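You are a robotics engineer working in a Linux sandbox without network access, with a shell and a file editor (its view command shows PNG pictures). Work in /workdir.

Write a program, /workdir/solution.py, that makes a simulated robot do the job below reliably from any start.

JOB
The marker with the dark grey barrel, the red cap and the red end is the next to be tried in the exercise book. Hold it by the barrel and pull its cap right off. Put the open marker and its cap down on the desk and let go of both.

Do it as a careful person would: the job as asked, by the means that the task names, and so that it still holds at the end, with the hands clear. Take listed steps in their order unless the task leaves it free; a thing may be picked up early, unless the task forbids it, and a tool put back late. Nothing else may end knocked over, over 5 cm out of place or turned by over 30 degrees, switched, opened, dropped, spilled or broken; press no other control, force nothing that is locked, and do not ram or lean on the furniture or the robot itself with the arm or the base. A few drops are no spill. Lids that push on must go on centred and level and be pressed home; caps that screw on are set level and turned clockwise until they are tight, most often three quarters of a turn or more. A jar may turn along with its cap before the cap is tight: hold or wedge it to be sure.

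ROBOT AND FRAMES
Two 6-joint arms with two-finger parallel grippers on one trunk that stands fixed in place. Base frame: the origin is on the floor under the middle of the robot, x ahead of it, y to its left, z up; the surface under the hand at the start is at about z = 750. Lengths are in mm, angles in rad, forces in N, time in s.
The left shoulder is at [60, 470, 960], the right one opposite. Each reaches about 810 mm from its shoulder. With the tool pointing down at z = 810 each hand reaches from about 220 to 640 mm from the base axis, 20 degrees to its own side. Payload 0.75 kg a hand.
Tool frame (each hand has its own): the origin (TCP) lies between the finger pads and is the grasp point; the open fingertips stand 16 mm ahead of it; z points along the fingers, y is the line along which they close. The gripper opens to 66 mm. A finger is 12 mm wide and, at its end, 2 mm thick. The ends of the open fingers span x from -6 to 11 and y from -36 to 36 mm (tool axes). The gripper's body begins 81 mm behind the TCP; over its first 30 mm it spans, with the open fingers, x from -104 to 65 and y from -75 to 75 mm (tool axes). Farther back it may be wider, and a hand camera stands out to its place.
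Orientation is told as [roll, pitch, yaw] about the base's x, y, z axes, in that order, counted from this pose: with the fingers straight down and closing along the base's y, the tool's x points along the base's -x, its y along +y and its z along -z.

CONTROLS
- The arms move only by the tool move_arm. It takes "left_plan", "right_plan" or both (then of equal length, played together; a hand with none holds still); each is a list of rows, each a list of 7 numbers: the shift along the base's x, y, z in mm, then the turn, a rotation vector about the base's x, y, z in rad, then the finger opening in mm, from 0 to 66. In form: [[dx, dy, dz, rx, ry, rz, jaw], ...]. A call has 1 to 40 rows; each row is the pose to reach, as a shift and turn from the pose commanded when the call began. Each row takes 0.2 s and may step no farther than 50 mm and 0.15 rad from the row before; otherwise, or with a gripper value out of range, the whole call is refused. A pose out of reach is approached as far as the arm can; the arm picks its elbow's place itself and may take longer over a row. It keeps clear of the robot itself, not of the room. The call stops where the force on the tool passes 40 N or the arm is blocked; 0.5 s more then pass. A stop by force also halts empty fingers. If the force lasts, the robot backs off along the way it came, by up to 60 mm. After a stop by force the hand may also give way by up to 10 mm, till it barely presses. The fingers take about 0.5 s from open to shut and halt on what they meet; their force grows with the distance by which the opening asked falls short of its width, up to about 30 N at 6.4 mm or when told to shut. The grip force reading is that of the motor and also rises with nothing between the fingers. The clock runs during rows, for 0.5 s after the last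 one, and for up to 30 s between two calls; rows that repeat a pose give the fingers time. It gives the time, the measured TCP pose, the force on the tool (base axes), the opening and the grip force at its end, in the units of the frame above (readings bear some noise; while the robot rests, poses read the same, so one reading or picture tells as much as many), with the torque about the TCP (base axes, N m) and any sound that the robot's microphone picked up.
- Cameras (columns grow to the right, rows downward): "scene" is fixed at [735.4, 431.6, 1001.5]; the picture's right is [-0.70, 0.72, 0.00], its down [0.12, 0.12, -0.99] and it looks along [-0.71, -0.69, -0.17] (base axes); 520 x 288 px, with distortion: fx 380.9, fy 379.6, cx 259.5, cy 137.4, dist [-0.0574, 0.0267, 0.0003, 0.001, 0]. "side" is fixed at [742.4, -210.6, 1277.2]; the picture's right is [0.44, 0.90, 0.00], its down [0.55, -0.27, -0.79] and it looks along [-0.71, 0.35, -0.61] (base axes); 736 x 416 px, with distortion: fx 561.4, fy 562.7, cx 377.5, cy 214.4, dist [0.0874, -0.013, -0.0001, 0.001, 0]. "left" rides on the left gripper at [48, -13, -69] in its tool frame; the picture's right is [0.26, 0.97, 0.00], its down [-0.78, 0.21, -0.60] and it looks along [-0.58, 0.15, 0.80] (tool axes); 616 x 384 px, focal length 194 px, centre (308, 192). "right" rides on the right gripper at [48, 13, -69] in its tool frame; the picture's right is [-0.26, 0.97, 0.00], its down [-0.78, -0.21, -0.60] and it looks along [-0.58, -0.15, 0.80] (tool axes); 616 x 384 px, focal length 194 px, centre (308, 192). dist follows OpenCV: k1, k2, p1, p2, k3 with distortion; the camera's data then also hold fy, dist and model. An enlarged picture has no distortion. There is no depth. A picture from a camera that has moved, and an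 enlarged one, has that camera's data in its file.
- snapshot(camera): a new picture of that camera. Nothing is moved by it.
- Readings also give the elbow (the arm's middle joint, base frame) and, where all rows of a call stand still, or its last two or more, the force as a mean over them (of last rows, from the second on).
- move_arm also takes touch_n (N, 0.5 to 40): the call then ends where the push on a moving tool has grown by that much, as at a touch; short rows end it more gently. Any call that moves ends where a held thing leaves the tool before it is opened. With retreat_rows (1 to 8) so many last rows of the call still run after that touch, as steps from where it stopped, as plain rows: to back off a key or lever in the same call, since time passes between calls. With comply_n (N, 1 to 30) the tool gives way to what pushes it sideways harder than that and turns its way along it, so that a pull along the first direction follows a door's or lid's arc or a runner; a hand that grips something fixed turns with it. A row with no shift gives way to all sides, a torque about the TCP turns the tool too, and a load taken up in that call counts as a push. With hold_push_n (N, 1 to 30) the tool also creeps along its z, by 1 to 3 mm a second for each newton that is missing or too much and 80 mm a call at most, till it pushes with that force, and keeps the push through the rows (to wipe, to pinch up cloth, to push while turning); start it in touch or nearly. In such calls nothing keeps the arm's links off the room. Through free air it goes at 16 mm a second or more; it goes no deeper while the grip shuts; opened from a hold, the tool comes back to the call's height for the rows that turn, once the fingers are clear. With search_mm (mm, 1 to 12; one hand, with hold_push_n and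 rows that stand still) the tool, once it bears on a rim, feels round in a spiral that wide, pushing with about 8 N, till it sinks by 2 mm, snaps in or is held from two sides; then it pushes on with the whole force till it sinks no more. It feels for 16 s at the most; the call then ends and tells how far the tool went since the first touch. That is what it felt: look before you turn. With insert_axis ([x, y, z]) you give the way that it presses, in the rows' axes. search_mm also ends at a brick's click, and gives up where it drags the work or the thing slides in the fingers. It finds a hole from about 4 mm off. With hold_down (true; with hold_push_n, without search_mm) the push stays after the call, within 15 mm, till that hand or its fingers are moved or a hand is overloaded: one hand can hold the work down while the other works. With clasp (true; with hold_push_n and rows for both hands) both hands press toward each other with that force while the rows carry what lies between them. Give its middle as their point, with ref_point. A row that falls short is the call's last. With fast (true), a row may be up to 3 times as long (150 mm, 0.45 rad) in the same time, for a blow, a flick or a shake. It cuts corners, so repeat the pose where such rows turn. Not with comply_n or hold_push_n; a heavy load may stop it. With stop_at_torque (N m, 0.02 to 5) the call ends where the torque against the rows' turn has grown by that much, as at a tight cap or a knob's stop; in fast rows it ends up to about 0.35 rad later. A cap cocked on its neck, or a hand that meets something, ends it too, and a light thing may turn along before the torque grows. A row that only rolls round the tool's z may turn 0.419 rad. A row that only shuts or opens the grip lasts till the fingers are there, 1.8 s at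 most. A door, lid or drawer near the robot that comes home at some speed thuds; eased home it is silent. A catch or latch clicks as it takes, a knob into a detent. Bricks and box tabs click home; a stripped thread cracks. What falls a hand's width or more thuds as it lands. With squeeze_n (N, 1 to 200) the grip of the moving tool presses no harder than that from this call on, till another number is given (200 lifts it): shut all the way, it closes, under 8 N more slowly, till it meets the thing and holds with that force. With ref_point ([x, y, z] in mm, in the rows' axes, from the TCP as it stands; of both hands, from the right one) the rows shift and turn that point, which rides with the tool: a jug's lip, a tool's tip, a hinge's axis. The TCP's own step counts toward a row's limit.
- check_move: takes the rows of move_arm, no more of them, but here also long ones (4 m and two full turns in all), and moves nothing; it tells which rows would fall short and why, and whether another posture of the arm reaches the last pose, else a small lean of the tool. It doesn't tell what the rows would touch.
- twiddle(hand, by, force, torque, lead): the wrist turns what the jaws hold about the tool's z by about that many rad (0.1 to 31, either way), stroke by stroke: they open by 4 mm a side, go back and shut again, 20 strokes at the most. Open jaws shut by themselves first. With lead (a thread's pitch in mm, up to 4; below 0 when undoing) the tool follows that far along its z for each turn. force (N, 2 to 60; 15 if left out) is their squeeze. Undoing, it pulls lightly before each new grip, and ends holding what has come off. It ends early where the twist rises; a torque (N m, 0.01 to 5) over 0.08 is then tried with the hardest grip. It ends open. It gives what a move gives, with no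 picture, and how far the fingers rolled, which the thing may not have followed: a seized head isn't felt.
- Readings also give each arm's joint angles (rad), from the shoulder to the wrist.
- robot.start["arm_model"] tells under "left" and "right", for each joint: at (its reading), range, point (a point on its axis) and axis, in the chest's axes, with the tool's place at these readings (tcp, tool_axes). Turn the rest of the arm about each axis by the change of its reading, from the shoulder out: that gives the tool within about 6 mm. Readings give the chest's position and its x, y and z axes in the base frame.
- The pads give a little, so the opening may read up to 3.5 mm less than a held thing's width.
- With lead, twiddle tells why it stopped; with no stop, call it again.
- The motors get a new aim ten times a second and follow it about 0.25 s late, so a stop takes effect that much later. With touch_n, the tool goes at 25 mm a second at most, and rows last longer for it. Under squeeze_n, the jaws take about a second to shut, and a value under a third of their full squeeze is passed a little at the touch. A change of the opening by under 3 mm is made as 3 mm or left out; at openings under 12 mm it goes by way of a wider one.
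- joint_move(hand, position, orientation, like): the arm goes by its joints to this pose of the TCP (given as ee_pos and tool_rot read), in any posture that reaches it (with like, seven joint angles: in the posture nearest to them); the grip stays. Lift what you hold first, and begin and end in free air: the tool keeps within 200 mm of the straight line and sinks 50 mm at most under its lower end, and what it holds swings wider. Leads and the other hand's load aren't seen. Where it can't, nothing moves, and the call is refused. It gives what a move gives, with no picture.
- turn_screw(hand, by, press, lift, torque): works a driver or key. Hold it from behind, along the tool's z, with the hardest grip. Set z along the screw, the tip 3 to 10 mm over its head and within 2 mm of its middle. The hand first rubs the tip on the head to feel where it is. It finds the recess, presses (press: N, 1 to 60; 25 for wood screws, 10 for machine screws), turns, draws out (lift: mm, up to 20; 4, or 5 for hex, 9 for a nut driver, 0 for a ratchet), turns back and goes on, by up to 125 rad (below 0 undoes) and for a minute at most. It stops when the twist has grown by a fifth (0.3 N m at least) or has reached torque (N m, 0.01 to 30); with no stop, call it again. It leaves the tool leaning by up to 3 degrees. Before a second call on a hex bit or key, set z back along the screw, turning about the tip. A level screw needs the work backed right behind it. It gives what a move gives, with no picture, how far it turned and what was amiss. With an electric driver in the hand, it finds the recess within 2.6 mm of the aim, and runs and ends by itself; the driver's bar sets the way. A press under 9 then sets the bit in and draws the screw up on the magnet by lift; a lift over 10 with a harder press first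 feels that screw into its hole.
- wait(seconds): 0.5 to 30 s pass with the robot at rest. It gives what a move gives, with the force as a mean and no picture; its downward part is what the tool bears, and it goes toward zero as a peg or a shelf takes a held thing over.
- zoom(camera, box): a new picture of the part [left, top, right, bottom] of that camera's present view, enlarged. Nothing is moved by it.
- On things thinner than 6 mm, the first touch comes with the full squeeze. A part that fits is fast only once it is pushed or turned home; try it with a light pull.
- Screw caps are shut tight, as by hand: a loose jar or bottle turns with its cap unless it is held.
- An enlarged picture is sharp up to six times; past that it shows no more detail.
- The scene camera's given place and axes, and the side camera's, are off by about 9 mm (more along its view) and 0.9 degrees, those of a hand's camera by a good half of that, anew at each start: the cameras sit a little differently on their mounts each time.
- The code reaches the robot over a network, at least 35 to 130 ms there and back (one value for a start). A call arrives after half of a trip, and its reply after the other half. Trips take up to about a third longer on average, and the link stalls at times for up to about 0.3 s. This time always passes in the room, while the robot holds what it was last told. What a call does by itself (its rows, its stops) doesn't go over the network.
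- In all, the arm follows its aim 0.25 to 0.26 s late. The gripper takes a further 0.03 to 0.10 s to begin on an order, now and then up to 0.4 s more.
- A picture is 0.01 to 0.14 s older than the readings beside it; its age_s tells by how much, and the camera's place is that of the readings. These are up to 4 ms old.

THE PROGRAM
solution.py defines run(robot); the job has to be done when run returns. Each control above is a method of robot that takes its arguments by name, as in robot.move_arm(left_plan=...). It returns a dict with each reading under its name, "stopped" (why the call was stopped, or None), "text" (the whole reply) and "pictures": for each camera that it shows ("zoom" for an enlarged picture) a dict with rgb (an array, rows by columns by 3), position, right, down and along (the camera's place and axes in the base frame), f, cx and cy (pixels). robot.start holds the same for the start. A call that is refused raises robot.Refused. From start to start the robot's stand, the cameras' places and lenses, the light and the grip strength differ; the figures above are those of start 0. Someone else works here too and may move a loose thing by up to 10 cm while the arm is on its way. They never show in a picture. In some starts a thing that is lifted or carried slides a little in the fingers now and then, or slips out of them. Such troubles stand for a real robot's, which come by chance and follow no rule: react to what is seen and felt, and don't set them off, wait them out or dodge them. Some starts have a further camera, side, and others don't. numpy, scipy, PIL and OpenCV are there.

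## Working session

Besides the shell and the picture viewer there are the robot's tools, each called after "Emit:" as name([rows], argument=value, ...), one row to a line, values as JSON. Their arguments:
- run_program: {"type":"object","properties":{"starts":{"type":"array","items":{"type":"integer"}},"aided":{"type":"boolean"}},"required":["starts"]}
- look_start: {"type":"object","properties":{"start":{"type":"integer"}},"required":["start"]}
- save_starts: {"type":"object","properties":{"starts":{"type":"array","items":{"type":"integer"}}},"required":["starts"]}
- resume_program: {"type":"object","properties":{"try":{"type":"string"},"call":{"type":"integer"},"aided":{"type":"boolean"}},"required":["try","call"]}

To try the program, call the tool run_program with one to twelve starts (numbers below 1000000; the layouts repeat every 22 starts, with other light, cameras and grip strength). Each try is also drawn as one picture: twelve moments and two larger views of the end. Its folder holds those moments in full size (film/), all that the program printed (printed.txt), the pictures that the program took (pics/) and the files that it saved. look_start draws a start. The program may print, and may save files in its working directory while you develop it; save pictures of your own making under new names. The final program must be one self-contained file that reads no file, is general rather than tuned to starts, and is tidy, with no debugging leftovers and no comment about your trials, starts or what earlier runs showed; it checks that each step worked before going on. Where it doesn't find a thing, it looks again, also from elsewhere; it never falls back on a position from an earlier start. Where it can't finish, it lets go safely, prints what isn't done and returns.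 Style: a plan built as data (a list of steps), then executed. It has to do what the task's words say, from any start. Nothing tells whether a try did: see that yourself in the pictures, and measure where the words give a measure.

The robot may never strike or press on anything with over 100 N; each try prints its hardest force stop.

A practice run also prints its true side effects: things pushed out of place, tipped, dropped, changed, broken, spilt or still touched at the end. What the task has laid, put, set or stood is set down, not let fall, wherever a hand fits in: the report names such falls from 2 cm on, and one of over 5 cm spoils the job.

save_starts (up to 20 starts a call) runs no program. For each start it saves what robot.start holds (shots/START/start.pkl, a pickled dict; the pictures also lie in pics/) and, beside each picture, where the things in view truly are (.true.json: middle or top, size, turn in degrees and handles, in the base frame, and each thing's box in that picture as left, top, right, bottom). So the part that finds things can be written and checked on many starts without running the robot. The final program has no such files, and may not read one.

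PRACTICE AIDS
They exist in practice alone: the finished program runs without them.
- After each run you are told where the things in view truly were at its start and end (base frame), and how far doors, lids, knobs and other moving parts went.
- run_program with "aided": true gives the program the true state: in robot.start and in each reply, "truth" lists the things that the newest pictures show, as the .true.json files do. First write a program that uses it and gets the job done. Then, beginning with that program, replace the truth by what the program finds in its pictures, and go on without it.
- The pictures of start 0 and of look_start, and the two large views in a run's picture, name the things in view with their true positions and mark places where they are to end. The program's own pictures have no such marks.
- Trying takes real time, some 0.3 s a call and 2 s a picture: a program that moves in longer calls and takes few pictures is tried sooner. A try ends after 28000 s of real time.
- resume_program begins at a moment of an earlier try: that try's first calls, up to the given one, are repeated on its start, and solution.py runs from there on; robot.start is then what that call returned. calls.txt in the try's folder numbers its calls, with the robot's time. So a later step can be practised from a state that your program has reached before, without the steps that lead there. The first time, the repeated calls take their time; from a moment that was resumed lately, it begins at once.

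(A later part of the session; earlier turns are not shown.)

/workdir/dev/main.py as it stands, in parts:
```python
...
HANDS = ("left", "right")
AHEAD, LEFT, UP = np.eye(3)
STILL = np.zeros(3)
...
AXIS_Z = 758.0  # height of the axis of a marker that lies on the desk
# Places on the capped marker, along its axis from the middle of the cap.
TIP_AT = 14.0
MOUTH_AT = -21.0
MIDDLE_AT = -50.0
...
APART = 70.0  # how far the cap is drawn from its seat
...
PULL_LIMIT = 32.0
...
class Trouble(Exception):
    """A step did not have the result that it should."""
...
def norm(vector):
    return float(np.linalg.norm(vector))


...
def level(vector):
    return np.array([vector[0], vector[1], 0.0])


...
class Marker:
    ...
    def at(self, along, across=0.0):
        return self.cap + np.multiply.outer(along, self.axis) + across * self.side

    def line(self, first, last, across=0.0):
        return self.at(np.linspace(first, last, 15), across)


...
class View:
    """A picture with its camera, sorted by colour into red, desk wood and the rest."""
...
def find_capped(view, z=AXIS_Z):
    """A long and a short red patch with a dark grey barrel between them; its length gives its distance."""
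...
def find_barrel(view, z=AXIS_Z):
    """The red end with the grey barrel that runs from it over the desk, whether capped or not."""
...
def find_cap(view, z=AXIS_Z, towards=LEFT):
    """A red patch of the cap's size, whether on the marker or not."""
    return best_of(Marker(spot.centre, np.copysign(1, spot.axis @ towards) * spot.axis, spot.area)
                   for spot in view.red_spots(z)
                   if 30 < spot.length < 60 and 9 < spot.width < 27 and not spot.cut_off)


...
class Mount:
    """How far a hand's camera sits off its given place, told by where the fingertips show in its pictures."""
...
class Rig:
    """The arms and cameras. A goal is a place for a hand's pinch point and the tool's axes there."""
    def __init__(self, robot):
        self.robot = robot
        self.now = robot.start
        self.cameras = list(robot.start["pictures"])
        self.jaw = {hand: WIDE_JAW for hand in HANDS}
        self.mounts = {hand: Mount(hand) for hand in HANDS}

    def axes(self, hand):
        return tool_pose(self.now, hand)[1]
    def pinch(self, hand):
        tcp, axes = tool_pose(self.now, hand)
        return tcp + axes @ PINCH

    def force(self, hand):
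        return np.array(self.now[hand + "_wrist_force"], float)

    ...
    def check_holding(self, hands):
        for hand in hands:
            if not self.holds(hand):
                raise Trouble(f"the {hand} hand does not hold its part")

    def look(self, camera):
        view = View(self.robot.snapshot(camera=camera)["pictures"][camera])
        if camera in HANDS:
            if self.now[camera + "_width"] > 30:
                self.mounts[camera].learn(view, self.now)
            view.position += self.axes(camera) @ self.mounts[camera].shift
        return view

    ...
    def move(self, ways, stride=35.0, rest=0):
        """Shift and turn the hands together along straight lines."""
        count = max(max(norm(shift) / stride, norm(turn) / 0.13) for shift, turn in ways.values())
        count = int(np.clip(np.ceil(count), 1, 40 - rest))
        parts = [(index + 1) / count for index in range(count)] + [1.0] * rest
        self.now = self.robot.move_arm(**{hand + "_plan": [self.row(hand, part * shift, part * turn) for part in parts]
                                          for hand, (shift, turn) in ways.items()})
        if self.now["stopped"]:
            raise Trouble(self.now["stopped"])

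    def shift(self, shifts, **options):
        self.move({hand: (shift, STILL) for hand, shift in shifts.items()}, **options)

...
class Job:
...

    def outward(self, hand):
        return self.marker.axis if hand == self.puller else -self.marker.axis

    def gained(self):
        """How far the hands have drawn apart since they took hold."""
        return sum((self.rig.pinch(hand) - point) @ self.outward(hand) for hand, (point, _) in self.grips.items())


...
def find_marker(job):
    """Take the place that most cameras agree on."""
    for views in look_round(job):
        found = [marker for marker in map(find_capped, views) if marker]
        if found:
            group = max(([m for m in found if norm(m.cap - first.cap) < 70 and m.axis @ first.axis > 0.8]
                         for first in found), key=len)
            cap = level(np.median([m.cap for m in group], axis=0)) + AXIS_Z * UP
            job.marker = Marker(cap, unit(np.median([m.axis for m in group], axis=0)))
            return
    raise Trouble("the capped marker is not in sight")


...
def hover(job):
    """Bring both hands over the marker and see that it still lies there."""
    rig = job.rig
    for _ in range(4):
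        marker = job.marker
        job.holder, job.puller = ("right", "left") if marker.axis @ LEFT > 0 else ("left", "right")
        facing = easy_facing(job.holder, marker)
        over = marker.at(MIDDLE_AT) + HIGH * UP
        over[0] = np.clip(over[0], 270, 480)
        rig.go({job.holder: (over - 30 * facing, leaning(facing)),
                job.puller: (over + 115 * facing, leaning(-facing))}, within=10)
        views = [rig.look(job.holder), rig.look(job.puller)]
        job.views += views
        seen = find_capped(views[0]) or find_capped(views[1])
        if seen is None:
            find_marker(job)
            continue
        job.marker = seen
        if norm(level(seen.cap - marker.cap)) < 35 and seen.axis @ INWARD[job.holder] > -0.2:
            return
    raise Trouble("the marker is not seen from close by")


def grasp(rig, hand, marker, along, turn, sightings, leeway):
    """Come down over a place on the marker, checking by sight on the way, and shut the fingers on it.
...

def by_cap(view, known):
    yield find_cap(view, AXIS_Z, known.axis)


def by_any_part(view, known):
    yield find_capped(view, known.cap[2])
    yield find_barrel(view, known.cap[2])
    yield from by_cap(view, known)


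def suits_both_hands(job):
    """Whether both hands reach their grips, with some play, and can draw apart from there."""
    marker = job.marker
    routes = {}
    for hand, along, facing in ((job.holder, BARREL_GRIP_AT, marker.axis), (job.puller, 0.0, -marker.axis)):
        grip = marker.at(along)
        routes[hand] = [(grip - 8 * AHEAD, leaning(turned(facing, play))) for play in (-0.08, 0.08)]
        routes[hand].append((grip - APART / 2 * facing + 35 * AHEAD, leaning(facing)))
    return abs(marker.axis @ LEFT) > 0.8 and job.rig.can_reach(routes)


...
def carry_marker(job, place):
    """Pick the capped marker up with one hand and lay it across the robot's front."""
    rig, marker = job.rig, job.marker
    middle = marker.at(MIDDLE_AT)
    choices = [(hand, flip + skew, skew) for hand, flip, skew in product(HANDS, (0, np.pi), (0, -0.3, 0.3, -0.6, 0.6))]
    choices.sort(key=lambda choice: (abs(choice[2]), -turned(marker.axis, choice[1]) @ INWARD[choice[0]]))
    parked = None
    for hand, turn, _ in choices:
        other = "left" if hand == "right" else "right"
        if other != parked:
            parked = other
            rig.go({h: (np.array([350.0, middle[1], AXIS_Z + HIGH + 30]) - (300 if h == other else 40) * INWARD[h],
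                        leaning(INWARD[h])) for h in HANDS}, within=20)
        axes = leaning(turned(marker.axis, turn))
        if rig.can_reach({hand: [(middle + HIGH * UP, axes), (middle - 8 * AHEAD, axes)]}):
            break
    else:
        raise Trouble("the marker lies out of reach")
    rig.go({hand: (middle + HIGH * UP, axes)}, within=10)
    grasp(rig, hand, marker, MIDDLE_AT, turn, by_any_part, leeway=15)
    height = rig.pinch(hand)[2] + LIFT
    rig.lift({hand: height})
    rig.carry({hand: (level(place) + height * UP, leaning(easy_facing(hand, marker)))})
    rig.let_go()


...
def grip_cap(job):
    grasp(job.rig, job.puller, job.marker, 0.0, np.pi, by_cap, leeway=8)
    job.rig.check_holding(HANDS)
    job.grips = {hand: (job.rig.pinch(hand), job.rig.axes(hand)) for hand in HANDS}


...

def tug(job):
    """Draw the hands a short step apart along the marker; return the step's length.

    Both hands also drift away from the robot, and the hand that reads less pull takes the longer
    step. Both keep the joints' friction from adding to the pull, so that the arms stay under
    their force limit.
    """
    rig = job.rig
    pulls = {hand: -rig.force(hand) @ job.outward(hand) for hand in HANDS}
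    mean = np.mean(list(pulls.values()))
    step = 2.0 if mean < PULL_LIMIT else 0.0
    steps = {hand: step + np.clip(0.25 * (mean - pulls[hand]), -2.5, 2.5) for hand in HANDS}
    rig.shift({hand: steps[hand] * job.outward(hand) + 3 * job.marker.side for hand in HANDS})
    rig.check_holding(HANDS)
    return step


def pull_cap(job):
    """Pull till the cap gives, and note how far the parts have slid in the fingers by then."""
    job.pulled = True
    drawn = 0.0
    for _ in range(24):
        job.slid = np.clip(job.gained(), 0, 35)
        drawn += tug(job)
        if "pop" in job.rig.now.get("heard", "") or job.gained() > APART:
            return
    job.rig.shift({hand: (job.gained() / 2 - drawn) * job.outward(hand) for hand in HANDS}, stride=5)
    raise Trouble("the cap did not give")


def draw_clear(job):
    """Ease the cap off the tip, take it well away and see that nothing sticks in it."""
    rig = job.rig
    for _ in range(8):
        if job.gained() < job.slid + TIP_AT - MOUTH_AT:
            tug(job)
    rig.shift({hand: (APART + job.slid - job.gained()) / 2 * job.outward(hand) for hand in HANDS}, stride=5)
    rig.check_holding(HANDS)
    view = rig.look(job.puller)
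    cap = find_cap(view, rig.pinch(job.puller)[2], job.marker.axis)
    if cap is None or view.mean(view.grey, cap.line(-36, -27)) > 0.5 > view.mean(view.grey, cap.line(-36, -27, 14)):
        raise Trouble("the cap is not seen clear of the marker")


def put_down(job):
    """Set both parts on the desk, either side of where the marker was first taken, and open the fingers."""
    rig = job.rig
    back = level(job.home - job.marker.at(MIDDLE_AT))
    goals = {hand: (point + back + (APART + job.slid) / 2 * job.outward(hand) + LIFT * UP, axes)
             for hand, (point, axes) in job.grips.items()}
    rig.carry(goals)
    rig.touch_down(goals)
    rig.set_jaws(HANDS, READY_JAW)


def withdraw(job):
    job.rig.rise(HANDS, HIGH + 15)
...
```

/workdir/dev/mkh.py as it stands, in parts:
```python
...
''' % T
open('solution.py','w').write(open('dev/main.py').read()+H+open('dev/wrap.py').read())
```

Emit:
run_program(starts=[17,22,27,19,26,25], aided=true)

```text
start 17: the program ran to its end; ended at 107 s after 150 calls; force stops 0; side effects: none; picture: runs/020_start17/film.png
truly, at the start (base frame, mm): red permanent marker middle [338.0, 33.0, 758.0], turned -90.0 degrees; red permanent marker cap middle [345.0, 88.0, 759.0], turned -89.0 degrees; exercise book's left page middle [539.0, 99.0, 754.0], its own corners [[427.0, 154.0, 753.0], [444.0, 17.0, 752.0], [652.0, 44.0, 752.0], [635.0, 180.0, 756.0]], 100% lying open; exercise book cover middle [540.0, 97.0, 752.0], turned to 0.0 degrees (shut 180.0, open 0.0); scale tare key middle [473.0, 335.0, 766.0], slid to -0.0 (shut 0.0, open 2.0); exercise book's right page middle [557.0, -40.0, 754.0], its own corners [[444.0, 16.0, 752.0], [461.0, -121.0, 754.0], [670.0, -95.0, 753.0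], [652.0, 42.0, 752.0]], 100% lying open; exercise book middle [557.0, -41.0, 752.0], turned -83.0 degrees; desk scale middle [556.0, 380.0, 759.0], turned -98.0 degrees; scale power key middle [488.0, 446.0, 766.0], slid to -0.0 (shut 0.0, open 2.0); game controller middle [662.0, -237.0, 768.0], turned -90.0 degrees; thumb stick middle [706.0, -224.0, 793.0], turned to 0.0 degrees (shut 0.0, open 20.0); charging pad middle [450.0, -485.0, 754.0], turned -90.0 degrees
truly, at the end (base frame, mm): red permanent marker middle [338.0, 2.0, 757.0], turned 81.0 degrees; red permanent marker cap middle [352.0, 123.0, 758.0], turned -85.0 degrees; exercise book's left page middle [539.0, 99.0, 754.0], its own corners [[427.0, 154.0, 753.0], [444.0, 17.0, 752.0], [652.0, 44.0, 752.0], [635.0, 180.0, 756.0]], 100% lying open; exercise book cover middle [540.0, 97.0, 752.0], turned to 0.0 degrees (shut 180.0, open 0.0); exercise book's right page middle [557.0, -40.0, 754.0], its own corners [[444.0, 16.0, 752.0], [461.0, -121.0, 754.0], [670.0, -95.0, 753.0], [652.0, 42.0, 752.0]], 100% lying open; exercise book middle [557.0, -41.0, 752.0], turned -83.0 degrees; scale tare key middle [473.0, 335.0, 766.0], slid to -0.0 (shut 0.0, open 2.0); desk scale middle [556.0, 380.0, 759.0], turned -98.0 degrees; scale power key middle [488.0, 446.0, 766.0], slid to -0.0 (shut 0.0, open 2.0); game controller middle [662.0, -237.0, 768.0], turned -90.0 degrees; blue big-tank marker cap middle [738.0, 20.0, 760.0], turned -76.0 degrees; thumb stick middle [706.0, -224.0, 793.0], turned to 0.0 degrees (shut 0.0, open 20.0); black gel pen cap middle [723.0, 293.0, 756.0], turned -61.0 degrees; blue big-tank marker middle [748.0, -32.0, 759.0], turned -76.0 degrees; navy felt pen cap middle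 [753.0, 47.0, 755.0], turned -166.0 degrees; pink felt pen cap middle [761.0, 83.0, 755.0], turned 2.0 degrees
truly, parts that move: exercise book cover turns from 180 (shut) to 0 (open) degrees: 0 at the start, 0 to 0 on the way, 0 at the end; scale tare key slides from 0 (shut) to 2 (open) mm: -0 at the start, -0 to -0 on the way, -0 at the end; scale power key slides from 0 (shut) to 2 (open) mm: -0 at the start, -0 to -0 on the way, -0 at the end; thumb stick turns from 0 (shut) to 20 (open) degrees: 0 at the start, 0 to 0 on the way, 0 at the end
! slack ('left', 7)
Could not pull the cap off: the left hand does not hold its part.
Done: the open marker and its cap lie on the desk.

start 22: the program ran to its end; ended at 71 s after 96 calls; force stops 0; side effects: none; picture: runs/020_start22/film.png
truly, at the start (base frame, mm): red permanent marker middle [388.0, 33.0, 758.0], turned -90.0 degrees; red permanent marker cap middle [395.0, 88.0, 759.0], turned -89.0 degrees; exercise book's left page middle [589.0, 99.0, 754.0], its own corners [[477.0, 154.0, 753.0], [494.0, 17.0, 752.0], [702.0, 44.0, 752.0], [685.0, 180.0, 756.0]], 100% lying open; scale tare key middle [523.0, 335.0, 766.0], slid to -0.0 (shut 0.0, open 2.0); exercise book cover middle [590.0, 97.0, 752.0], turned to 0.0 degrees (shut 180.0, open 0.0); exercise book's right page middle [607.0, -40.0, 754.0], its own corners [[494.0, 15.0, 752.0], [511.0, -121.0, 754.0], [720.0, -95.0, 753.0], [702.0, 42.0, 752.0]], 100% lying open; exercise book middle [607.0, -41.0, 752.0], turned -83.0 degrees
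truly, at the end (base frame, mm): red permanent marker middle [396.0, 16.0, 757.0], turned 82.0 degrees; red permanent marker cap middle [402.0, 138.0, 758.0], turned -84.0 degrees; exercise book's left page middle [589.0, 99.0, 754.0], its own corners [[477.0, 154.0, 753.0], [494.0, 17.0, 752.0], [702.0, 44.0, 752.0], [685.0, 180.0, 756.0]], 100% lying open; exercise book cover middle [590.0, 97.0, 752.0], turned to 0.0 degrees (shut 180.0, open 0.0); exercise book's right page middle [607.0, -40.0, 754.0], its own corners [[494.0, 15.0, 752.0], [511.0, -121.0, 754.0], [720.0, -95.0, 753.0], [702.0, 42.0, 752.0]], 100% lying open; exercise book middle [607.0, -41.0, 752.0], turned -83.0 degrees; desk scale middle [606.0, 380.0, 759.0], turned -98.0 degrees; scale power key middle [538.0, 446.0, 766.0], slid to -0.0 (shut 0.0, open 2.0); controller back button middle [728.0, -237.0, 786.0], slid to -0.0 (shut 0.0, open 2.0); controller pairing button middle [740.0, -222.0, 786.0], slid to -0.0 (shut 0.0, open 2.0); game controller middle [712.0, -237.0, 768.0], turned -90.0 degrees; thumb stick middle [756.0, -224.0, 793.0], turned to 0.0 degrees (shut 0.0, open 20.0)
truly, parts that move: scale tare key slides from 0 (shut) to 2 (open) mm: -0 at the start, -0 to -0 on the way, -0 at the end; exercise book cover turns from 180 (shut) to 0 (open) degrees: 0 at the start, 0 to 0 on the way, 0 at the end; controller back button slides from 0 (shut) to 2 (open) mm: -0 at the start, -0 to -0 on the way, -0 at the end; controller pairing button slides from 0 (shut) to 2 (open) mm: -0 at the start, -0 to -0 on the way, -0 at the end; scale power key slides from 0 (shut) to 2 (open) mm: -0 at the start, -0 to -0 on the way, -0 at the end; thumb stick turns from 0 (shut) to 20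 (open) degrees: 0 at the start, 0 to 0 on the way, 0 at the end
! slack ('right', 8)
Done: the open marker and its cap lie on the desk.

start 27: the program ran to its end; ended at 63 s after 86 calls; force stops 0; side effects: none; picture: runs/020_start27/film.png
truly, at the start (base frame, mm): red permanent marker middle [338.0, 33.0, 758.0], turned -90.0 degrees; scale tare key middle [473.0, 335.0, 766.0], slid to -0.0 (shut 0.0, open 2.0); desk scale middle [556.0, 380.0, 759.0], turned -98.0 degrees; exercise book's left page middle [539.0, 99.0, 754.0], its own corners [[427.0, 154.0, 753.0], [444.0, 17.0, 752.0], [652.0, 44.0, 752.0], [635.0, 180.0, 756.0]], 100% lying open; scale power key middle [488.0, 446.0, 766.0], slid to -0.0 (shut 0.0, open 2.0); red permanent marker cap middle [345.0, 88.0, 759.0], turned -89.0 degrees; exercise book cover middle [540.0, 97.0, 752.0], turned to 0.0 degrees (shut 180.0, open 0.0); exercise book's right page middle [557.0, -40.0, 754.0], its own corners [[444.0, 16.0, 752.0], [461.0, -121.0, 754.0], [670.0, -95.0, 753.0], [652.0, 42.0, 752.0]], 100% lying open; exercise book middle [557.0, -41.0, 752.0], turned -83.0 degrees; black gel pen cap middle [723.0, 293.0, 756.0], turned -61.0 degrees; clear gel pen cap middle [733.0, 311.0, 756.0], turned 101.0 degrees; clear gel pen middle [772.0, 345.0, 755.0], turned -157.0 degrees; clear gel pen middle [773.0, 363.0, 755.0], turned -161.0 degrees; black gel pen cap middle [783.0, 261.0, 756.0], turned 34.0 degrees; worn flip chart marker middle [804.0, 278.0, 771.0], turned -82.0 degrees; black gel pen cap middle [788.0, 247.0, 756.0], turned 77.0 degrees
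truly, at the end (base frame, mm): red permanent marker middle [334.0, 15.0, 758.0], turned 173.0 degrees; red permanent marker cap middle [338.0, 143.0, 758.0], turned 173.0 degrees; exercise book's left page middle [539.0, 99.0, 754.0], its own corners [[427.0, 154.0, 753.0], [444.0, 17.0, 752.0], [652.0, 44.0, 752.0], [635.0, 180.0, 756.0]], 100% lying open; exercise book cover middle [540.0, 97.0, 752.0], turned to 0.0 degrees (shut 180.0, open 0.0); scale tare key middle [473.0, 335.0, 766.0], slid to -0.0 (shut 0.0, open 2.0); exercise book's right page middle [557.0, -40.0, 754.0], its own corners [[444.0, 16.0, 752.0], [461.0, -121.0, 754.0], [670.0, -95.0, 753.0], [652.0, 42.0, 752.0]], 100% lying open; exercise book middle [557.0, -41.0, 752.0], turned -83.0 degrees; desk scale middle [556.0, 380.0, 759.0], turned -98.0 degrees; scale power key middle [488.0, 446.0, 766.0], slid to -0.0 (shut 0.0, open 2.0); controller pairing button middle [690.0, -221.0, 786.0], slid to -0.0 (shut 0.0, open 2.0); game controller middle [662.0, -237.0, 768.0], turned -90.0 degrees; thumb stick middle [706.0, -224.0, 793.0], turned to 0.0 degrees (shut 0.0, open 20.0)
truly, parts that move: scale tare key slides from 0 (shut) to 2 (open) mm: -0 at the start, -0 to -0 on the way, -0 at the end; scale power key slides from 0 (shut) to 2 (open) mm: -0 at the start, -0 to -0 on the way, -0 at the end; exercise book cover turns from 180 (shut) to 0 (open) degrees: 0 at the start, 0 to 0 on the way, 0 at the end; controller pairing button slides from 0 (shut) to 2 (open) mm: -0 at the start, -0 to -0 on the way, -0 at the end; thumb stick turns from 0 (shut) to 20 (open) degrees: 0 at the start, 0 to 0 on the way, 0 at the end
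! slack ('right', 7)
Done: the open marker and its cap lie on the desk.

start 19: the program ran to its end; ended at 172 s after 255 calls; force stops 0; side effects: none; picture: runs/020_start19/film.png
truly, at the start (base frame, mm): red permanent marker middle [338.0, 33.0, 758.0], turned -90.0 degrees; red permanent marker cap middle [345.0, 88.0, 759.0], turned -89.0 degrees; scale tare key middle [473.0, 335.0, 766.0], slid to -0.0 (shut 0.0, open 2.0); exercise book's left page middle [539.0, 99.0, 754.0], its own corners [[427.0, 154.0, 753.0], [444.0, 17.0, 752.0], [652.0, 44.0, 752.0], [635.0, 180.0, 756.0]], 100% lying open; exercise book cover middle [540.0, 97.0, 752.0], turned to 0.0 degrees (shut 180.0, open 0.0); exercise book's right page middle [557.0, -40.0, 754.0], its own corners [[444.0, 16.0, 752.0], [461.0, -121.0, 754.0], [670.0, -95.0, 753.0], [652.0, 42.0, 752.0]], 100% lying open; exercise book middle [557.0, -41.0, 752.0], turned -83.0 degrees; desk scale middle [556.0, 380.0, 759.0], turned -98.0 degrees; scale power key middle [488.0, 446.0, 766.0], slid to -0.0 (shut 0.0, open 2.0); black gel pen cap middle [723.0, 293.0, 756.0], turned -61.0 degrees; game controller middle [662.0, -237.0, 768.0], turned -90.0 degrees; clear gel pen cap middle [733.0, 311.0, 756.0], turned 101.0 degrees
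truly, at the end (base frame, mm): red permanent marker middle [355.0, 16.0, 758.0], turned 172.0 degrees; red permanent marker cap middle [356.0, 93.0, 758.0], turned -170.0 degrees; exercise book's left page middle [539.0, 99.0, 754.0], its own corners [[427.0, 154.0, 753.0], [444.0, 17.0, 752.0], [652.0, 44.0, 752.0], [635.0, 180.0, 756.0]], 100% lying open; exercise book cover middle [540.0, 97.0, 752.0], turned to 0.0 degrees (shut 180.0, open 0.0); exercise book's right page middle [557.0, -40.0, 754.0], its own corners [[444.0, 16.0, 752.0], [461.0, -121.0, 754.0], [670.0, -95.0, 753.0], [652.0, 42.0, 752.0]], 100% lying open; scale tare key middle [473.0, 335.0, 766.0], slid to -0.0 (shut 0.0, open 2.0); exercise book middle [557.0, -41.0, 752.0], turned -83.0 degrees; desk scale middle [556.0, 380.0, 759.0], turned -98.0 degrees; blue big-tank marker cap middle [738.0, 20.0, 760.0], turned -76.0 degrees; black gel pen cap middle [723.0, 293.0, 756.0], turned -61.0 degrees; blue big-tank marker middle [748.0, -32.0, 759.0], turned -76.0 degrees; game controller middle [662.0, -237.0, 768.0], turned -90.0 degrees; navy felt pen cap middle [753.0, 47.0, 755.0], turned -166.0 degrees; pink felt pen cap middle [761.0, 83.0, 755.0], turned 2.0 degrees; clear gel pen cap middle [733.0, 311.0, 756.0], turned 101.0 degrees; blue refillable marker cap middle [766.0, 1.0, 770.0], turned -130.0 degrees
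truly, parts that move: scale tare key slides from 0 (shut) to 2 (open) mm: -0 at the start, -0 to -0 on the way, -0 at the end; exercise book cover turns from 180 (shut) to 0 (open) degrees: 0 at the start, 0 to 0 on the way, 0 at the end; scale power key slides from 0 (shut) to 2 (open) mm: -0 at the start, -0 to -0 on the way, -0 at the end; thumb stick turns from 0 (shut) to 20 (open) degrees: 0 at the start, 0 to 0 on the way, 0 at the end
Could not grip the barrel: the marker is no longer where it was.
Could not grip the barrel: the marker is no longer where it was.
Could not grip the barrel: the marker is no longer where it was.
Could not grip the barrel: the marker is no longer where it was.
Could not grip the barrel: the marker is no longer where it was.
Not done: grip the barrel; grip the cap; lift the marker; pull the cap off; draw the cap clear; put both parts down; raise the hands; see that both pa

start 26: the program ran to its end; ended at 65 s after 78 calls; force stops 0; side effects: none; picture: runs/020_start26/film.png
truly, at the start (base frame, mm): red permanent marker middle [338.0, -17.0, 758.0], turned -90.0 degrees; red permanent marker cap middle [345.0, 38.0, 759.0], turned -89.0 degrees; exercise book's right page middle [557.0, -90.0, 754.0], its own corners [[444.0, -35.0, 752.0], [461.0, -171.0, 754.0], [670.0, -145.0, 753.0], [652.0, -8.0, 752.0]], 100% lying open; exercise book's left page middle [539.0, 49.0, 754.0], its own corners [[427.0, 104.0, 753.0], [444.0, -33.0, 752.0], [652.0, -6.0, 752.0], [635.0, 130.0, 756.0]], 100% lying open; exercise book middle [557.0, -91.0, 752.0], turned -83.0 degrees; exercise book cover middle [540.0, 47.0, 752.0], turned to 0.0 degrees (shut 180.0, open 0.0); scale tare key middle [473.0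, 285.0, 766.0], slid to -0.0 (shut 0.0, open 2.0); game controller middle [662.0, -287.0, 768.0], turned -90.0 degrees; thumb stick middle [706.0, -274.0, 793.0], turned to 0.0 degrees (shut 0.0, open 20.0); charging pad middle [450.0, -535.0, 754.0], turned -90.0 degrees; desk scale middle [556.0, 330.0, 759.0], turned -98.0 degrees; scale power key middle [488.0, 396.0, 766.0], slid to -0.0 (shut 0.0, open 2.0)
truly, at the end (base frame, mm): red permanent marker middle [332.0, -42.0, 758.0], turned 173.0 degrees; red permanent marker cap middle [351.0, 79.0, 758.0], turned -86.0 degrees; exercise book's left page middle [539.0, 49.0, 754.0], its own corners [[427.0, 104.0, 753.0], [444.0, -33.0, 752.0], [652.0, -6.0, 752.0], [635.0, 130.0, 756.0]], 100% lying open; exercise book cover middle [540.0, 47.0, 752.0], turned to 0.0 degrees (shut 180.0, open 0.0); scale tare key middle [473.0, 285.0, 766.0], slid to -0.0 (shut 0.0, open 2.0); exercise book's right page middle [557.0, -90.0, 754.0], its own corners [[444.0, -35.0, 752.0], [461.0, -171.0, 754.0], [670.0, -145.0, 753.0], [652.0, -8.0, 752.0]], 100% lying open; exercise book middle [557.0, -91.0, 752.0], turned -83.0 degrees; desk scale middle [556.0, 330.0, 759.0], turned -98.0 degrees; scale power key middle [488.0, 396.0, 766.0], slid to -0.0 (shut 0.0, open 2.0); game controller middle [662.0, -287.0, 768.0], turned -90.0 degrees; black gel pen cap middle [723.0, 242.0, 756.0], turned -61.0 degrees; blue big-tank marker cap middle [738.0, -30.0, 760.0], turned -76.0 degrees; navy felt pen cap middle [753.0, -3.0, 755.0], turned -166.0 degrees; thumb stick middle [706.0, -274.0, 793.0], turned to 0.0 degrees (shut 0.0, open 20.0); pink felt pen cap middle [761.0, 32.0, 755.0], turned 2.0 degrees; clear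 gel pen cap middle [733.0, 261.0, 756.0], turned 101.0 degrees
truly, parts that move: exercise book cover turns from 180 (shut) to 0 (open) degrees: 0 at the start, 0 to 0 on the way, 0 at the end; scale tare key slides from 0 (shut) to 2 (open) mm: -0 at the start, -0 to -0 on the way, -0 at the end; thumb stick turns from 0 (shut) to 20 (open) degrees: 0 at the start, 0 to 0 on the way, 0 at the end; scale power key slides from 0 (shut) to 2 (open) mm: -0 at the start, -0 to -0 on the way, -0 at the end
! slack ('right', 4)
Done: the open marker and its cap lie on the desk.

start 25: the program ran to its end; ended at 61 s after 76 calls; force stops 0; side effects: none; picture: runs/020_start25/film.png
truly, at the start (base frame, mm): red permanent marker middle [388.0, 33.0, 758.0], turned -90.0 degrees; red permanent marker cap middle [395.0, 88.0, 759.0], turned -89.0 degrees; scale tare key middle [523.0, 335.0, 766.0], slid to -0.0 (shut 0.0, open 2.0); exercise book's right page middle [607.0, -40.0, 754.0], its own corners [[494.0, 16.0, 752.0], [511.0, -121.0, 754.0], [720.0, -95.0, 753.0], [702.0, 42.0, 752.0]], 100% lying open; exercise book middle [607.0, -41.0, 752.0], turned -83.0 degrees; exercise book's left page middle [589.0, 99.0, 754.0], its own corners [[477.0, 154.0, 753.0], [494.0, 17.0, 752.0], [702.0, 44.0, 752.0], [685.0, 180.0, 756.0]], 100% lying open; exercise book cover middle [590.0, 97.0, 752.0], turned to 0.0 degrees (shut 180.0, open 0.0); scale power key middle [538.0, 446.0, 766.0], slid to -0.0 (shut 0.0, open 2.0); desk scale middle [606.0, 380.0, 759.0], turned -98.0 degrees; controller back button middle [728.0, -237.0, 786.0], slid to -0.0 (shut 0.0, open 2.0); controller pairing button middle [740.0, -221.0, 786.0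], slid to -0.0 (shut 0.0, open 2.0); game controller middle [712.0, -237.0, 768.0], turned -90.0 degrees; thumb stick middle [756.0, -224.0, 793.0], turned to 0.0 degrees (shut 0.0, open 20.0); charging pad middle [500.0, -485.0, 754.0], turned -90.0 degrees
truly, at the end (base frame, mm): red permanent marker middle [402.0, -6.0, 757.0], turned 83.0 degrees; red permanent marker cap middle [390.0, 89.0, 758.0], turned 176.0 degrees; exercise book's left page middle [589.0, 99.0, 754.0], its own corners [[477.0, 154.0, 753.0], [494.0, 17.0, 752.0], [702.0, 44.0, 752.0], [685.0, 180.0, 756.0]], 100% lying open; exercise book cover middle [590.0, 97.0, 752.0], turned to 0.0 degrees (shut 180.0, open 0.0); exercise book's right page middle [607.0, -40.0, 754.0], its own corners [[494.0, 16.0, 752.0], [511.0, -121.0, 754.0], [720.0, -95.0, 753.0], [702.0, 42.0, 752.0]], 100% lying open; exercise book middle [607.0, -41.0, 752.0], turned -83.0 degrees; scale tare key middle [523.0, 335.0, 766.0], slid to -0.0 (shut 0.0, open 2.0); desk scale middle [606.0, 380.0, 759.0], turned -98.0 degrees; scale power key middle [538.0, 446.0, 766.0], slid to -0.0 (shut 0.0, open 2.0); controller back button middle [728.0, -237.0, 786.0], slid to -0.0 (shut 0.0, open 2.0); controller pairing button middle [740.0, -221.0, 786.0], slid to -0.0 (shut 0.0, open 2.0); game controller middle [712.0, -237.0, 768.0], turned -90.0 degrees; thumb stick middle [756.0, -224.0, 793.0], turned to 0.0 degrees (shut 0.0, open 20.0)
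truly, parts that move: scale tare key slides from 0 (shut) to 2 (open) mm: -0 at the start, -0 to -0 on the way, -0 at the end; exercise book cover turns from 180 (shut) to 0 (open) degrees: 0 at the start, 0 to 0 on the way, 0 at the end; scale power key slides from 0 (shut) to 2 (open) mm: -0 at the start, -0 to -0 on the way, -0 at the end; controller back button slides from 0 (shut) to 2 (open) mm: -0 at the start, -0 to -0 on the way, -0 at the end; controller pairing button slides from 0 (shut) to 2 (open) mm: -0 at the start, -0 to -0 on the way, -0 at the end; thumb stick turns from 0 (shut) to 20 (open) degrees: 0 at the start, 0 to 0 on the way, 0 at the end; controller trigger slides from 0 (shut) to 4 (open) mm: -0 at the start, -0 to -0 on the way, -0 at the end
! slack ('left', 8)
Could not draw the cap clear: the left hand does not hold its part.
Done: the open marker and its cap lie on the desk.
```

```bash
cd /workdir && sed -n '/## lift the marker/,$p' runs/020_start19/log.txt | cut -c1-190 | head -62; echo ======; sed -n '/## pull the cap/,$p' runs/020_start25/log.txt | cut -c1-190 | head -16
```

```text
## lift the marker
40 t29.5 |l d[0.  0.  8.4] p[342.   98.2 766.9] F[  5 -10  -5] w14.4/34 |r d[0.  0.  8.4] p[329.2  11.2 767.2] F[ 0  5 -5] w13.4/33
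41 t30.3 |l d[0.  0.  8.3] p[339.6  98.1 770.6] F[  5 -12 -11] w14.4/33 |r d[0.  0.  8.3] p[326.3  11.5 771. ] F[-2  4 -7] w13.4/33
42 t31.1 |l d[0.  0.  5.8] p[339.2  98.4 775.5] F[  4 -11 -11] w14.4/33 |r d[0.  0.  5.6] p[326.2  11.3 775.9] F[ 0  6 -8] w13.4/32
## pull the cap off
43 t31.9 |l d[3.1 1.1 0. ] p[339.4  98.7 776.2] F[ -2  -8 -10] w14.4/33 |r d[ 2.7 -2.9 -0. ] p[326.3  11.5 776.4] F[ 3 16 -6] w13.4/33
44 t32.7 |l d[3.3 2.8 0. ] p[340.6  98.1 777.3] F[ -4 -11  -9] w14.4/33 |r d[ 2.9 -1.2 -0. ] p[327.4  11.3 777.5] F[-3  9 -8] w13.4/33
45 t33.6 |l d[3.1 1.4 0. ] p[342.8  97.8 778.9] F[ -4 -14  -7] w14.4/33 |r d[ 2.8 -2.6 -0. ] p[329.5  10.7 778.9] F[ 4 19 -7] w13.4/33
46 t34.4 |l d[3.2 2.4 0. ] p[344.8  97.6 780. ] F[ -5 -16  -7] w14.4/33 |r d[ 2.9 -1.6 -0. ] p[331.3  10.2 780.3] F[-2 15 -8] w13.4/34
47 t35.2 |l d[3.2 1.6 0. ] p[357.7 111.  779.8] F[-1 -1 -4] w14.4/33 |r d[ 2.8 -2.4 -0. ] p[345.3  -1.  779.6] F[ 7 10 -4] w13.4/33 SOUND ['heard: pop']
## draw the cap clear
48 t36.6 |l d[3.3 2.9 0. ] p[361.  116.1 779.8] F[ 1 -1 -2] w15.4/0 |r d[ 2.9 -1.1 -0. ] p[347.   -3.5 779.4] F[-2  0 -2] w13.4/33
49 t37.9 |l d[3.2 1.6 0. ] p[364.2 116.9 782.8] F[-5  3  0] w0.0/24 |r d[ 2.8 -2.4 -0. ] p[349.9  -6.1 779.1] F[ 0  2 -2] w13.4/34
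Could not draw the cap clear: the left hand does not hold its part.
50 t39.8 |l d[0. 0. 0.] p[365.1 116.6 782.8] F[ 1 -1  0] w40.0/0
51 t40.6 |r d[ 0.  0. -4.] p[350.7  -5.6 779.6] F[4 7 1] w13.4/34
52 t41.5 |r d[-0.5 -0.4 -4. ] p[351.4  -4.4 780. ] F[4 6 3] w13.4/32
53 t42.3 |r d[-1.  -1.3 -4. ] p[351.3  -4.9 779.1] F[ 0 -1  3] w13.4/34
54 t43.2 |r d[-0.9 -0.9 -4. ] p[351.   -6.4 775.4] F[-2 -2  5] w13.4/33
55 t44.0 |r d[-0.7  0.1 -4. ] p[351.2  -6.4 772.6] F[2 3 5] w13.4/33
56 t44.9 |r d[-0.8  0.1 -4. ] p[350.5  -6.  770.2] F[-3 -4  6] w13.4/33
57 t45.7 |r d[-0.3 -0.1 -4. ] p[349.8  -6.4 768.1] F[ -8 -12   9] w13.4/34
58 t46.5 |r d[ 0.1  0.1 -4. ] p[350.   -6.1 766.8] F[-12 -18  14] w13.4/34
59 t47.3 |r d[ 0.  -0.1 -4. ] p[350.2  -5.7 766.7] F[-14 -21  19] w13.3/33
60 t48.1 |r d[ 0.   0.  11.1] p[350.2  -5.7 766.8] F[-6 -7  5] w13.4/33
61 t49.6 |r d[0. 0. 0.] p[341.6  -4.1 767.4] F[-7 -3 11] w39.2/0
62 t51.6 |l d[  0.    0.  110.2] p[365.  116.3 878.7] F[-1  0 -9] w40.0/0 |r d[  0.    0.  125.4] p[345.8  -9.8 867.1] F[-3 -3 -9] w40.3/0
63 t52.7 |l d[-0.4  0.3 14.1] p[366.9 114.6 896.3] F[11 -9 -5] w40.0/0 |r d[-4.2  5.7 25.7] p[345.1  -4.5 891.9] F[-1 -2 -8] w40.3/0
64 snapshot {'camera': 'scene'} [([355.0, 16.0, 758.0], 90), ([356.0, 93.0, 758.0], 90)]
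65 snapshot {'camera': 'right'} [([355.0, 16.0, 758.0], 90), ([356.0, 93.0, 758.0], 90)]
66 snapshot {'camera': 'left'} [([355.0, 16.0, 758.0], 90), ([356.0, 93.0, 758.0], 90)]
67 snapshot {'camera': 'side'} [([355.0, 16.0, 758.0], 90), ([356.0, 93.0, 758.0], 90)]
## find the marker
68 snapshot {'camera': 'scene'} [([355.0, 16.0, 758.0], 90), ([356.0, 93.0, 758.0], 90)]
69 snapshot {'camera': 'right'} [([355.0, 16.0, 758.0], 90), ([356.0, 93.0, 758.0], 90)]
70 snapshot {'camera': 'left'} [([355.0, 16.0, 758.0], 90), ([356.0, 93.0, 758.0], 90)]
71 snapshot {'camera': 'side'} [([355.0, 16.0, 758.0], 90), ([356.0, 93.0, 758.0], 90)]
## bring the hands over it
72 t55.2 |l d[ -7.3  35.3 -18.6] p[359.  147.8 881.9] F[ 13 -12  -3] w40.0/0 |r d[  7.8   1.7 -14.2] p[353.4   2.7 896.4] F[ 7 10  4] w40.3/0
73 t56.0 |r d[ -0.5  -5.5 -18.7] p[353.1  -0.9 887.3] F[2 4 5] w40.3/0
74 snapshot {'camera': 'right'} [([355.0, 16.0, 758.0], 90), ([356.0, 93.0, 758.0], 90)]
75 snapshot {'camera': 'left'} [([355.0, 16.0, 758.0], 90), ([356.0, 93.0, 758.0], 90)]
## see that both hands can work on it
## grip the barrel
77 snapshot {'camera': 'right'} [([355.0, 16.0, 758.0], 90), ([356.0, 93.0, 758.0], 90)]
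78 t57.8 |r d[  0.5   1.8 -59.7] p[354.1  -1.9 827.4] F[4 5 6] w40.3/0
79 snapshot {'camera': 'right'} [([355.0, 16.0, 758.0], 90), ([356.0, 93.0, 758.0], 90)]
80 t58.8 |r d[-0.5  3.  -4. ] p[352.6  -1.6 821.2] F[ 0 -2  5] w40.3/0
81 t59.6 |r d[ 0.6  2.8 -4. ] p[350.6  -0.9 812.8] F[-11 -16   3] w40.3/0
82 t60.4 |r d[ 2.   2.3 -4. ] p[352.4   2.2 808.8] F[-11 -17   3] w40.3/0
83 t61.5 |r d[ 0.7  0.1 -4. ] p[355.    6.4 808.9] F[2 4 5] w40.3/0
84 t62.4 |r d[-1.1 -2.8 -4. ] p[353.5   4.6 805.6] F[4 6 4] w40.3/0
85 t63.2 |r d[-0.  -1.6 -4. ] p[354.2   2.7 803.5] F[4 4 5] w40.3/0
86 t64.0 |r d[-0.5 -0.2 -4. ] p[354.1   1.8 798.7] F[-1 -4  5] w40.3/0
87 t64.8 |r d[-0.5  0.4 -4. ] p[354.3   1.2 794.9] F[2 3 5] w40.3/0
88 t65.6 |r d[-0.6  0.8 -4. ] p[351.8   1.1 789.4] F[-2 -2  6] w40.3/0
89 t66.5 |r d[ 1.2  0.9 -4. ] p[351.8  -0.1 781.7] F[ -9 -14   4] w40.3/0
90 t67.3 |r d[ 1.2  1.7 -4. ] p[352.8   1.8 778.1] F[-5 -6  5] w40.3/0
91 t68.1 |r d[ 0.5  0.4 -4. ] p[352.9   2.  774. ] F[ -9 -12   5] w40.3/0
92 t68.9 |r d[ 0.4  0.2 -4. ] p[353.9   2.8 770.3] F[ -7 -10   5] w40.3/0
93 t69.7 |r d[-0.3 -0.3 -4. ] p[354.5   3.7 768.7] F[-3 -3  5] w40.3/0
94 t70.5 |r d[-0.7 -0.9 -4. ] p[355.    4.4 766.8] F[ 1 -1  7] w40.3/0
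======
## pull the cap off
51 t38.9 |l d[3.1 0.9 0. ] p[381.5  92.1 776.5] F[ -2  -6 -11] w14.3/33 |r d[ 2.8 -3.1 -0. ] p[379.2   0.7 775. ] F[-2  7 -4] w13.4/33
52 t39.7 |l d[3.2 1.9 0. ] p[384.2  91.5 779. ] F[-4 -6 -9] w14.3/33 |r d[ 2.8 -2.1 -0. ] p[381.8  -0.2 777.3] F[-4  6 -4] w13.4/33
53 t40.6 |l d[3.1 1.7 0. ] p[386.8  90.9 781.2] F[-5 -6 -9] w14.3/33 |r d[ 2.8 -2.3 -0. ] p[384.4  -0.6 779.2] F[-2  9 -3] w13.4/32
54 t41.4 |l d[3.2 2.1 0. ] p[388.1  91.3 782.1] F[-7 -9 -7] w14.3/34 |r d[ 2.9 -1.9 -0. ] p[385.3  -0.8 779.9] F[-2 12 -3] w13.4/32
55 t42.2 |l d[3.2 2.1 0. ] p[390.9  90.8 784.7] F[-7 -8 -6] w14.3/33 |r d[ 2.9 -1.9 -0. ] p[388.8  -1.2 782. ] F[-3 10 -4] w13.4/33
56 t43.1 |l d[3.2 1.9 0. ] p[393.9  90.4 787. ] F[ -8 -10  -4] w14.3/33 |r d[ 2.8 -2.1 -0. ] p[391.2  -1.6 784.2] F[-5 11 -3] w13.4/33
57 t43.9 |l d[3.1 1.7 0. ] p[407.  105.4 786.4] F[-7  4 -1] w14.3/33 |r d[ 2.8 -2.3 -0. ] p[406.  -16.1 783.3] F[4 6 0] w13.4/33 SOUND ['heard: pop']
## draw the cap clear
58 t45.3 |l d[3.2 3.  0. ] p[409.8 109.4 787.5] F[-9  7  0] w15.2/0 |r d[ 2.9 -1.  -0. ] p[408.1 -18.8 783. ] F[-8 -7  1] w13.4/33
59 t46.7 |l d[ 1.4 17.1  0. ] p[410.8 125.  780.1] F[ 12 -10  -6] w0.0/24 |r d[ -1.4 -17.1  -0. ] p[404.6 -39.3 768. ] F[14 16 -8] w13.4/34
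Could not draw the cap clear: the left hand does not hold its part.
60 t48.1 |l d[0. 0. 0.] p[410.1 126.2 779.4] F[ 11 -10  -6] w40.0/0
61 t49.0 |r d[ 0.  0. -4.] p[405.7 -38.4 768.9] F[10 12 -5] w13.4/33
62 t49.8 |r d[-0.8 -0.8 -4. ] p[405.6 -38.8 767.4] F[12 11 -4] w13.4/33
63 t50.6 |r d[-0.8 -0.5 -4. ] p[405.6 -38.6 767.3] F[ 0  0 -1] w13.4/33
```

```bash
cd /workdir && cat > dev/fb.py <<'E'
import sys,pickle,glob,re,numpy as np
sys.path.insert(0,'dev')
from main import *
from collections import defaultdict
from multiprocessing import Pool
def one(d):
    s,L=pickle.load(open(d+'/log.pkl','rb'))
    step={};cur=None
    for l in open(d+'/log.txt'):
        if l.startswith('##'): cur=l[3:].strip()
        m=re.match(r'(\d+) snapshot',l)
        if m: step[int(m.group(1))]=cur
    out=[];k=0
    for i,(n,kw,r) in enumerate(L,1):
        if n!='snapshot': continue
        c=kw['camera'];v=View(r['pictures'][c])
        a,b=find_capped(v),find_barrel(v)
        tag=step[i]
        if tag=='grip the barrel':
            z=r['right_ee_pos'][2]; tag+=' '+('high' if z>850 else 'low' if z>778 else 'desk')
        e=None
        if a and b: 
            w=b.at(-76)-a.at(-76); e=(w@a.axis,w@a.side,np.degrees(np.arccos(min(1,a.axis@b.axis))))
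        wild=b is not None and (norm(level(b.at(-50)-[360,5,0]))>130 or b.axis[1]<0.9)
        out.append((tag,c,a is not None,b is not None,e,wild,d,i))
    return out
R=sum(Pool(4).map(one,glob.glob('runs/01[189]_start*')),[])
G=defaultdict(list)
for r in R: G[r[:2]].append(r)
for k,v in G.items():
    E=np.array([r[4] for r in v if r[4]])
    print(k,len(v),'capped',sum(r[2] for r in v),'barrel',sum(r[3] for r in v),'wild',[(r[6][5:],r[7]) for r in v if r[5]],np.abs(E).max(0).round(1) if len(E) else '')
E
time python dev/fb.py
```

```text
multiprocessing.pool.RemoteTraceback: 
"""
Traceback (most recent call last):
  File "/workdir/dev/fb.py", line 20, in one
    z=r['right_ee_pos'][2]; tag+=' '+('high' if z>850 else 'low' if z>778 else 'desk')
      ~^^^^^^^^^^^^^^^^
KeyError: 'right_ee_pos'
"""

The above exception was the direct cause of the following exception:

Traceback (most recent call last):
  File "/workdir/dev/fb.py", line 27, in <module>
    R=sum(Pool(4).map(one,glob.glob('runs/01[189]_start*')),[])
          ~~~~~~~~~~~^^^^^^^^^^^^^^^^^^^^^^^^^^^^^^^^^^^^^^
KeyError: 'right_ee_pos'

real	0m2.117s
user	0m3.457s
sys	0m0.347s
```

```bash
cd /workdir && sed -i "s/z=r\['right_ee_pos'\]\[2\]; tag+=' '+('high' if z>850 else 'low' if z>778 else 'desk')/z=v.position[2]; tag+=' '+('high' if z>930 else 'low' if z>862 else 'desk')/" dev/fb.py && time python dev/fb.py
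```

```text
('find the marker', 'scene') 33 capped 25 barrel 11 wild [] [20.6 26.5  4.1]
('find the marker', 'right') 33 capped 26 barrel 28 wild [] [6.9 3.9 2.7]
('find the marker', 'left') 33 capped 21 barrel 21 wild [] [11.9  3.5  1.6]
('find the marker', 'side') 33 capped 32 barrel 21 wild [] [17.  16.6  2.4]
('bring the hands over it', 'right') 33 capped 33 barrel 33 wild [] [3.8 1.2 1.5]
('bring the hands over it', 'left') 33 capped 0 barrel 0 wild [] 
('grip the barrel high', 'right') 33 capped 33 barrel 33 wild [] [3.9 1.2 1.9]
('grip the barrel low', 'right') 40 capped 40 barrel 40 wild [] [5.3 2.2 2.6]
('grip the barrel desk', 'right') 33 capped 23 barrel 33 wild [] [6.3 2.  2. ]
('grip the cap', 'left') 118 capped 0 barrel 0 wild [] 
('pull the cap off', 'left') 32 capped 0 barrel 0 wild [] 
('see that both parts lie on the desk', 'scene') 33 capped 0 barrel 11 wild [] 
('see that both parts lie on the desk', 'right') 33 capped 0 barrel 33 wild [] 
('see that both parts lie on the desk', 'left') 33 capped 0 barrel 1 wild [] 
('see that both parts lie on the desk', 'side') 33 capped 0 barrel 21 wild [] 
real	0m7.209s
user	0m13.077s
sys	0m0.431s
```

```bash
cd /workdir && python - <<'E'
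p='dev/main.py'
s=open(p).read()
a=s.index('def tug(job):'); b=s.index('def put_down(job):')
s=s[:a]+'''def pull_cap(job):
    """Draw the hands apart in short steps till the cap gives; note how far the parts slid in the fingers.

    Both hands also drift away from the robot, and the hand that reads less pull takes the longer
    step. Both keep the joints' friction from adding to the pull, so that the arms stay under
    their force limit.
    """
    rig = job.rig
    job.pulled = True
    job.slid = drawn = 0.0
    for _ in range(24):
        if "pop" in rig.sounds or job.gained() > APART:
            return
        job.slid = np.clip(job.gained(), 0, 35)
        pulls = {hand: -rig.force(hand) @ job.outward(hand) for hand in HANDS}
        mean = np.mean(list(pulls.values()))
        step = 2.0 if mean < PULL_LIMIT else 0.0
        steps = {hand: step + np.clip(0.25 * (mean - pulls[hand]), -2.5, 2.5) for hand in HANDS}
        rig.shift({hand: steps[hand] * job.outward(hand) + 3 * job.marker.side for hand in HANDS})
        drawn += step
        rig.check_holding(HANDS)
    if "pop" not in rig.sounds:
        rig.shift({hand: (job.gained() / 2 - drawn) * job.outward(hand) for hand in HANDS}, stride=5)
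        raise Trouble("the cap did not give")


def draw_clear(job):
    """Take the cap well away from the tip and see that nothing sticks in it."""
    rig = job.rig
    lacking = APART + job.slid - job.gained()
    rig.shift({hand: lacking / 2 * job.outward(hand) + 5 * UP for hand in HANDS}, stride=5)
    rig.check_holding(HANDS)
    view = rig.look(job.puller)
    cap = find_cap(view, rig.pinch(job.puller)[2], job.marker.axis)
    if cap is None or view.mean(view.grey, cap.line(-36, -27)) > 0.5 > view.mean(view.grey, cap.line(-36, -27, 14)):
        raise Trouble("the cap is not seen clear of the marker")


'''+s[b:]
s=s.replace('TIP_AT = 14.0\n','')
s=s.replace('''        self.mounts = {hand: Mount(hand) for hand in HANDS}
''','''        self.mounts = {hand: Mount(hand) for hand in HANDS}
        self.sounds = ""
''')
s=s.replace('''                                          for hand, (shift, turn) in ways.items()})
        if self.now["stopped"]:''','''                                          for hand, (shift, turn) in ways.items()})
        self.sounds += str(self.now.get("heard", ""))
        if self.now["stopped"]:''')
s=s.replace('''    def outward(self, hand):
''','''    def find(self, view):
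        """The marker in a view. A cap that has been pulled at may sit loose, so then only the barrel counts."""
        return find_barrel(view) if self.pulled else find_capped(view)

    def sightings(self, view, known):
        """What each part tells of how the marker lies, the surest first."""
        z = known.cap[2]
        if self.pulled:
            return [find_barrel(view, z)]
        return [find_capped(view, z), find_barrel(view, z), find_cap(view, AXIS_Z, known.axis)]

    def outward(self, hand):
''')
a=s.index('def by_cap(view, known):'); b=s.index('def suits_both_hands(job):')
s=s[:a]+s[b:]
s=s.replace('by_any_part','job.sightings')
s=s.replace('''    grasp(job.rig, job.puller, job.marker, 0.0, np.pi, by_cap, leeway=8)
''','''    def sightings(view, known):
        return [find_cap(view, AXIS_Z, known.axis)]

    grasp(job.rig, job.puller, job.marker, 0.0, np.pi, sightings, leeway=8)
''')
s=s.replace('found = [marker for marker in map(find_capped, views) if marker]','found = [marker for marker in map(job.find, views) if marker]')
s=s.replace('seen = find_capped(views[0]) or find_capped(views[1])','seen = job.find(views[0]) or job.find(views[1])')
s=s.replace('"the capped marker is not in sight"','"the marker is not in sight"')
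s=s.replace('"""Pick the capped marker up with','"""Pick the marker up with')
open(p,'w').write(s)
E
cat > dev/mks.py <<'E'
# usage: mks.py start:hand,k ...   -> solution.py whose grip goes slack for the k-th pull step (k=0: right after the pop)
import sys,pickle
T={}
for a in sys.argv[1:]:
    n,v=a.split(':')
    s=pickle.load(open(f'shots/{n}/start.pkl','rb'))
    h,k=v.split(',')
    T[tuple(s['left_ee_pos'])]=(h,int(k))
H='''

SCEN = %r
ST = {"n": 0}
_row, _move = Rig.row, Rig.move
def move(self, ways, stride=35.0, rest=0):
    if ST.get("step") == "pull the cap off":
        ST["n"] += 1
        ST["on"] = ST["n"] == ST["f"][1]
    try:
        _move(self, ways, stride, rest)
    finally:
        ST["on"] = False
def row(self, hand, shift, turn):
    r = _row(self, hand, shift, turn)
    if ST.get("on") and hand == ST["f"][0]:
        r[6] = self.now[hand + "_width"] + 1.4
    return r
Rig.row, Rig.move = row, move
def _hook(name, job):
    ST["step"] = name
    if name == "draw the cap clear" and ST["f"][1] == 0:
        ST["on"] = True
        job.rig.shift({ST["f"][0]: STILL}, rest=1)
        ST["f"] = (None, -1)
def _before(spy):
    ST["f"] = SCEN[min(SCEN, key=lambda k: norm(np.array(k) - spy.start["left_ee_pos"]))]
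    print("! slack", ST["f"])
''' % T
open('solution.py','w').write(open('dev/main.py').read()+H+open('dev/wrap.py').read())
E
python dev/mks.py 19:left,0 18:left,0 24:right,0 22:right,0 21:left,0 && python -c "import ast;ast.parse(open('solution.py').read())"; grep -n "by_cap\|by_any\|tug" dev/main.py
```

```text
(no output)
```

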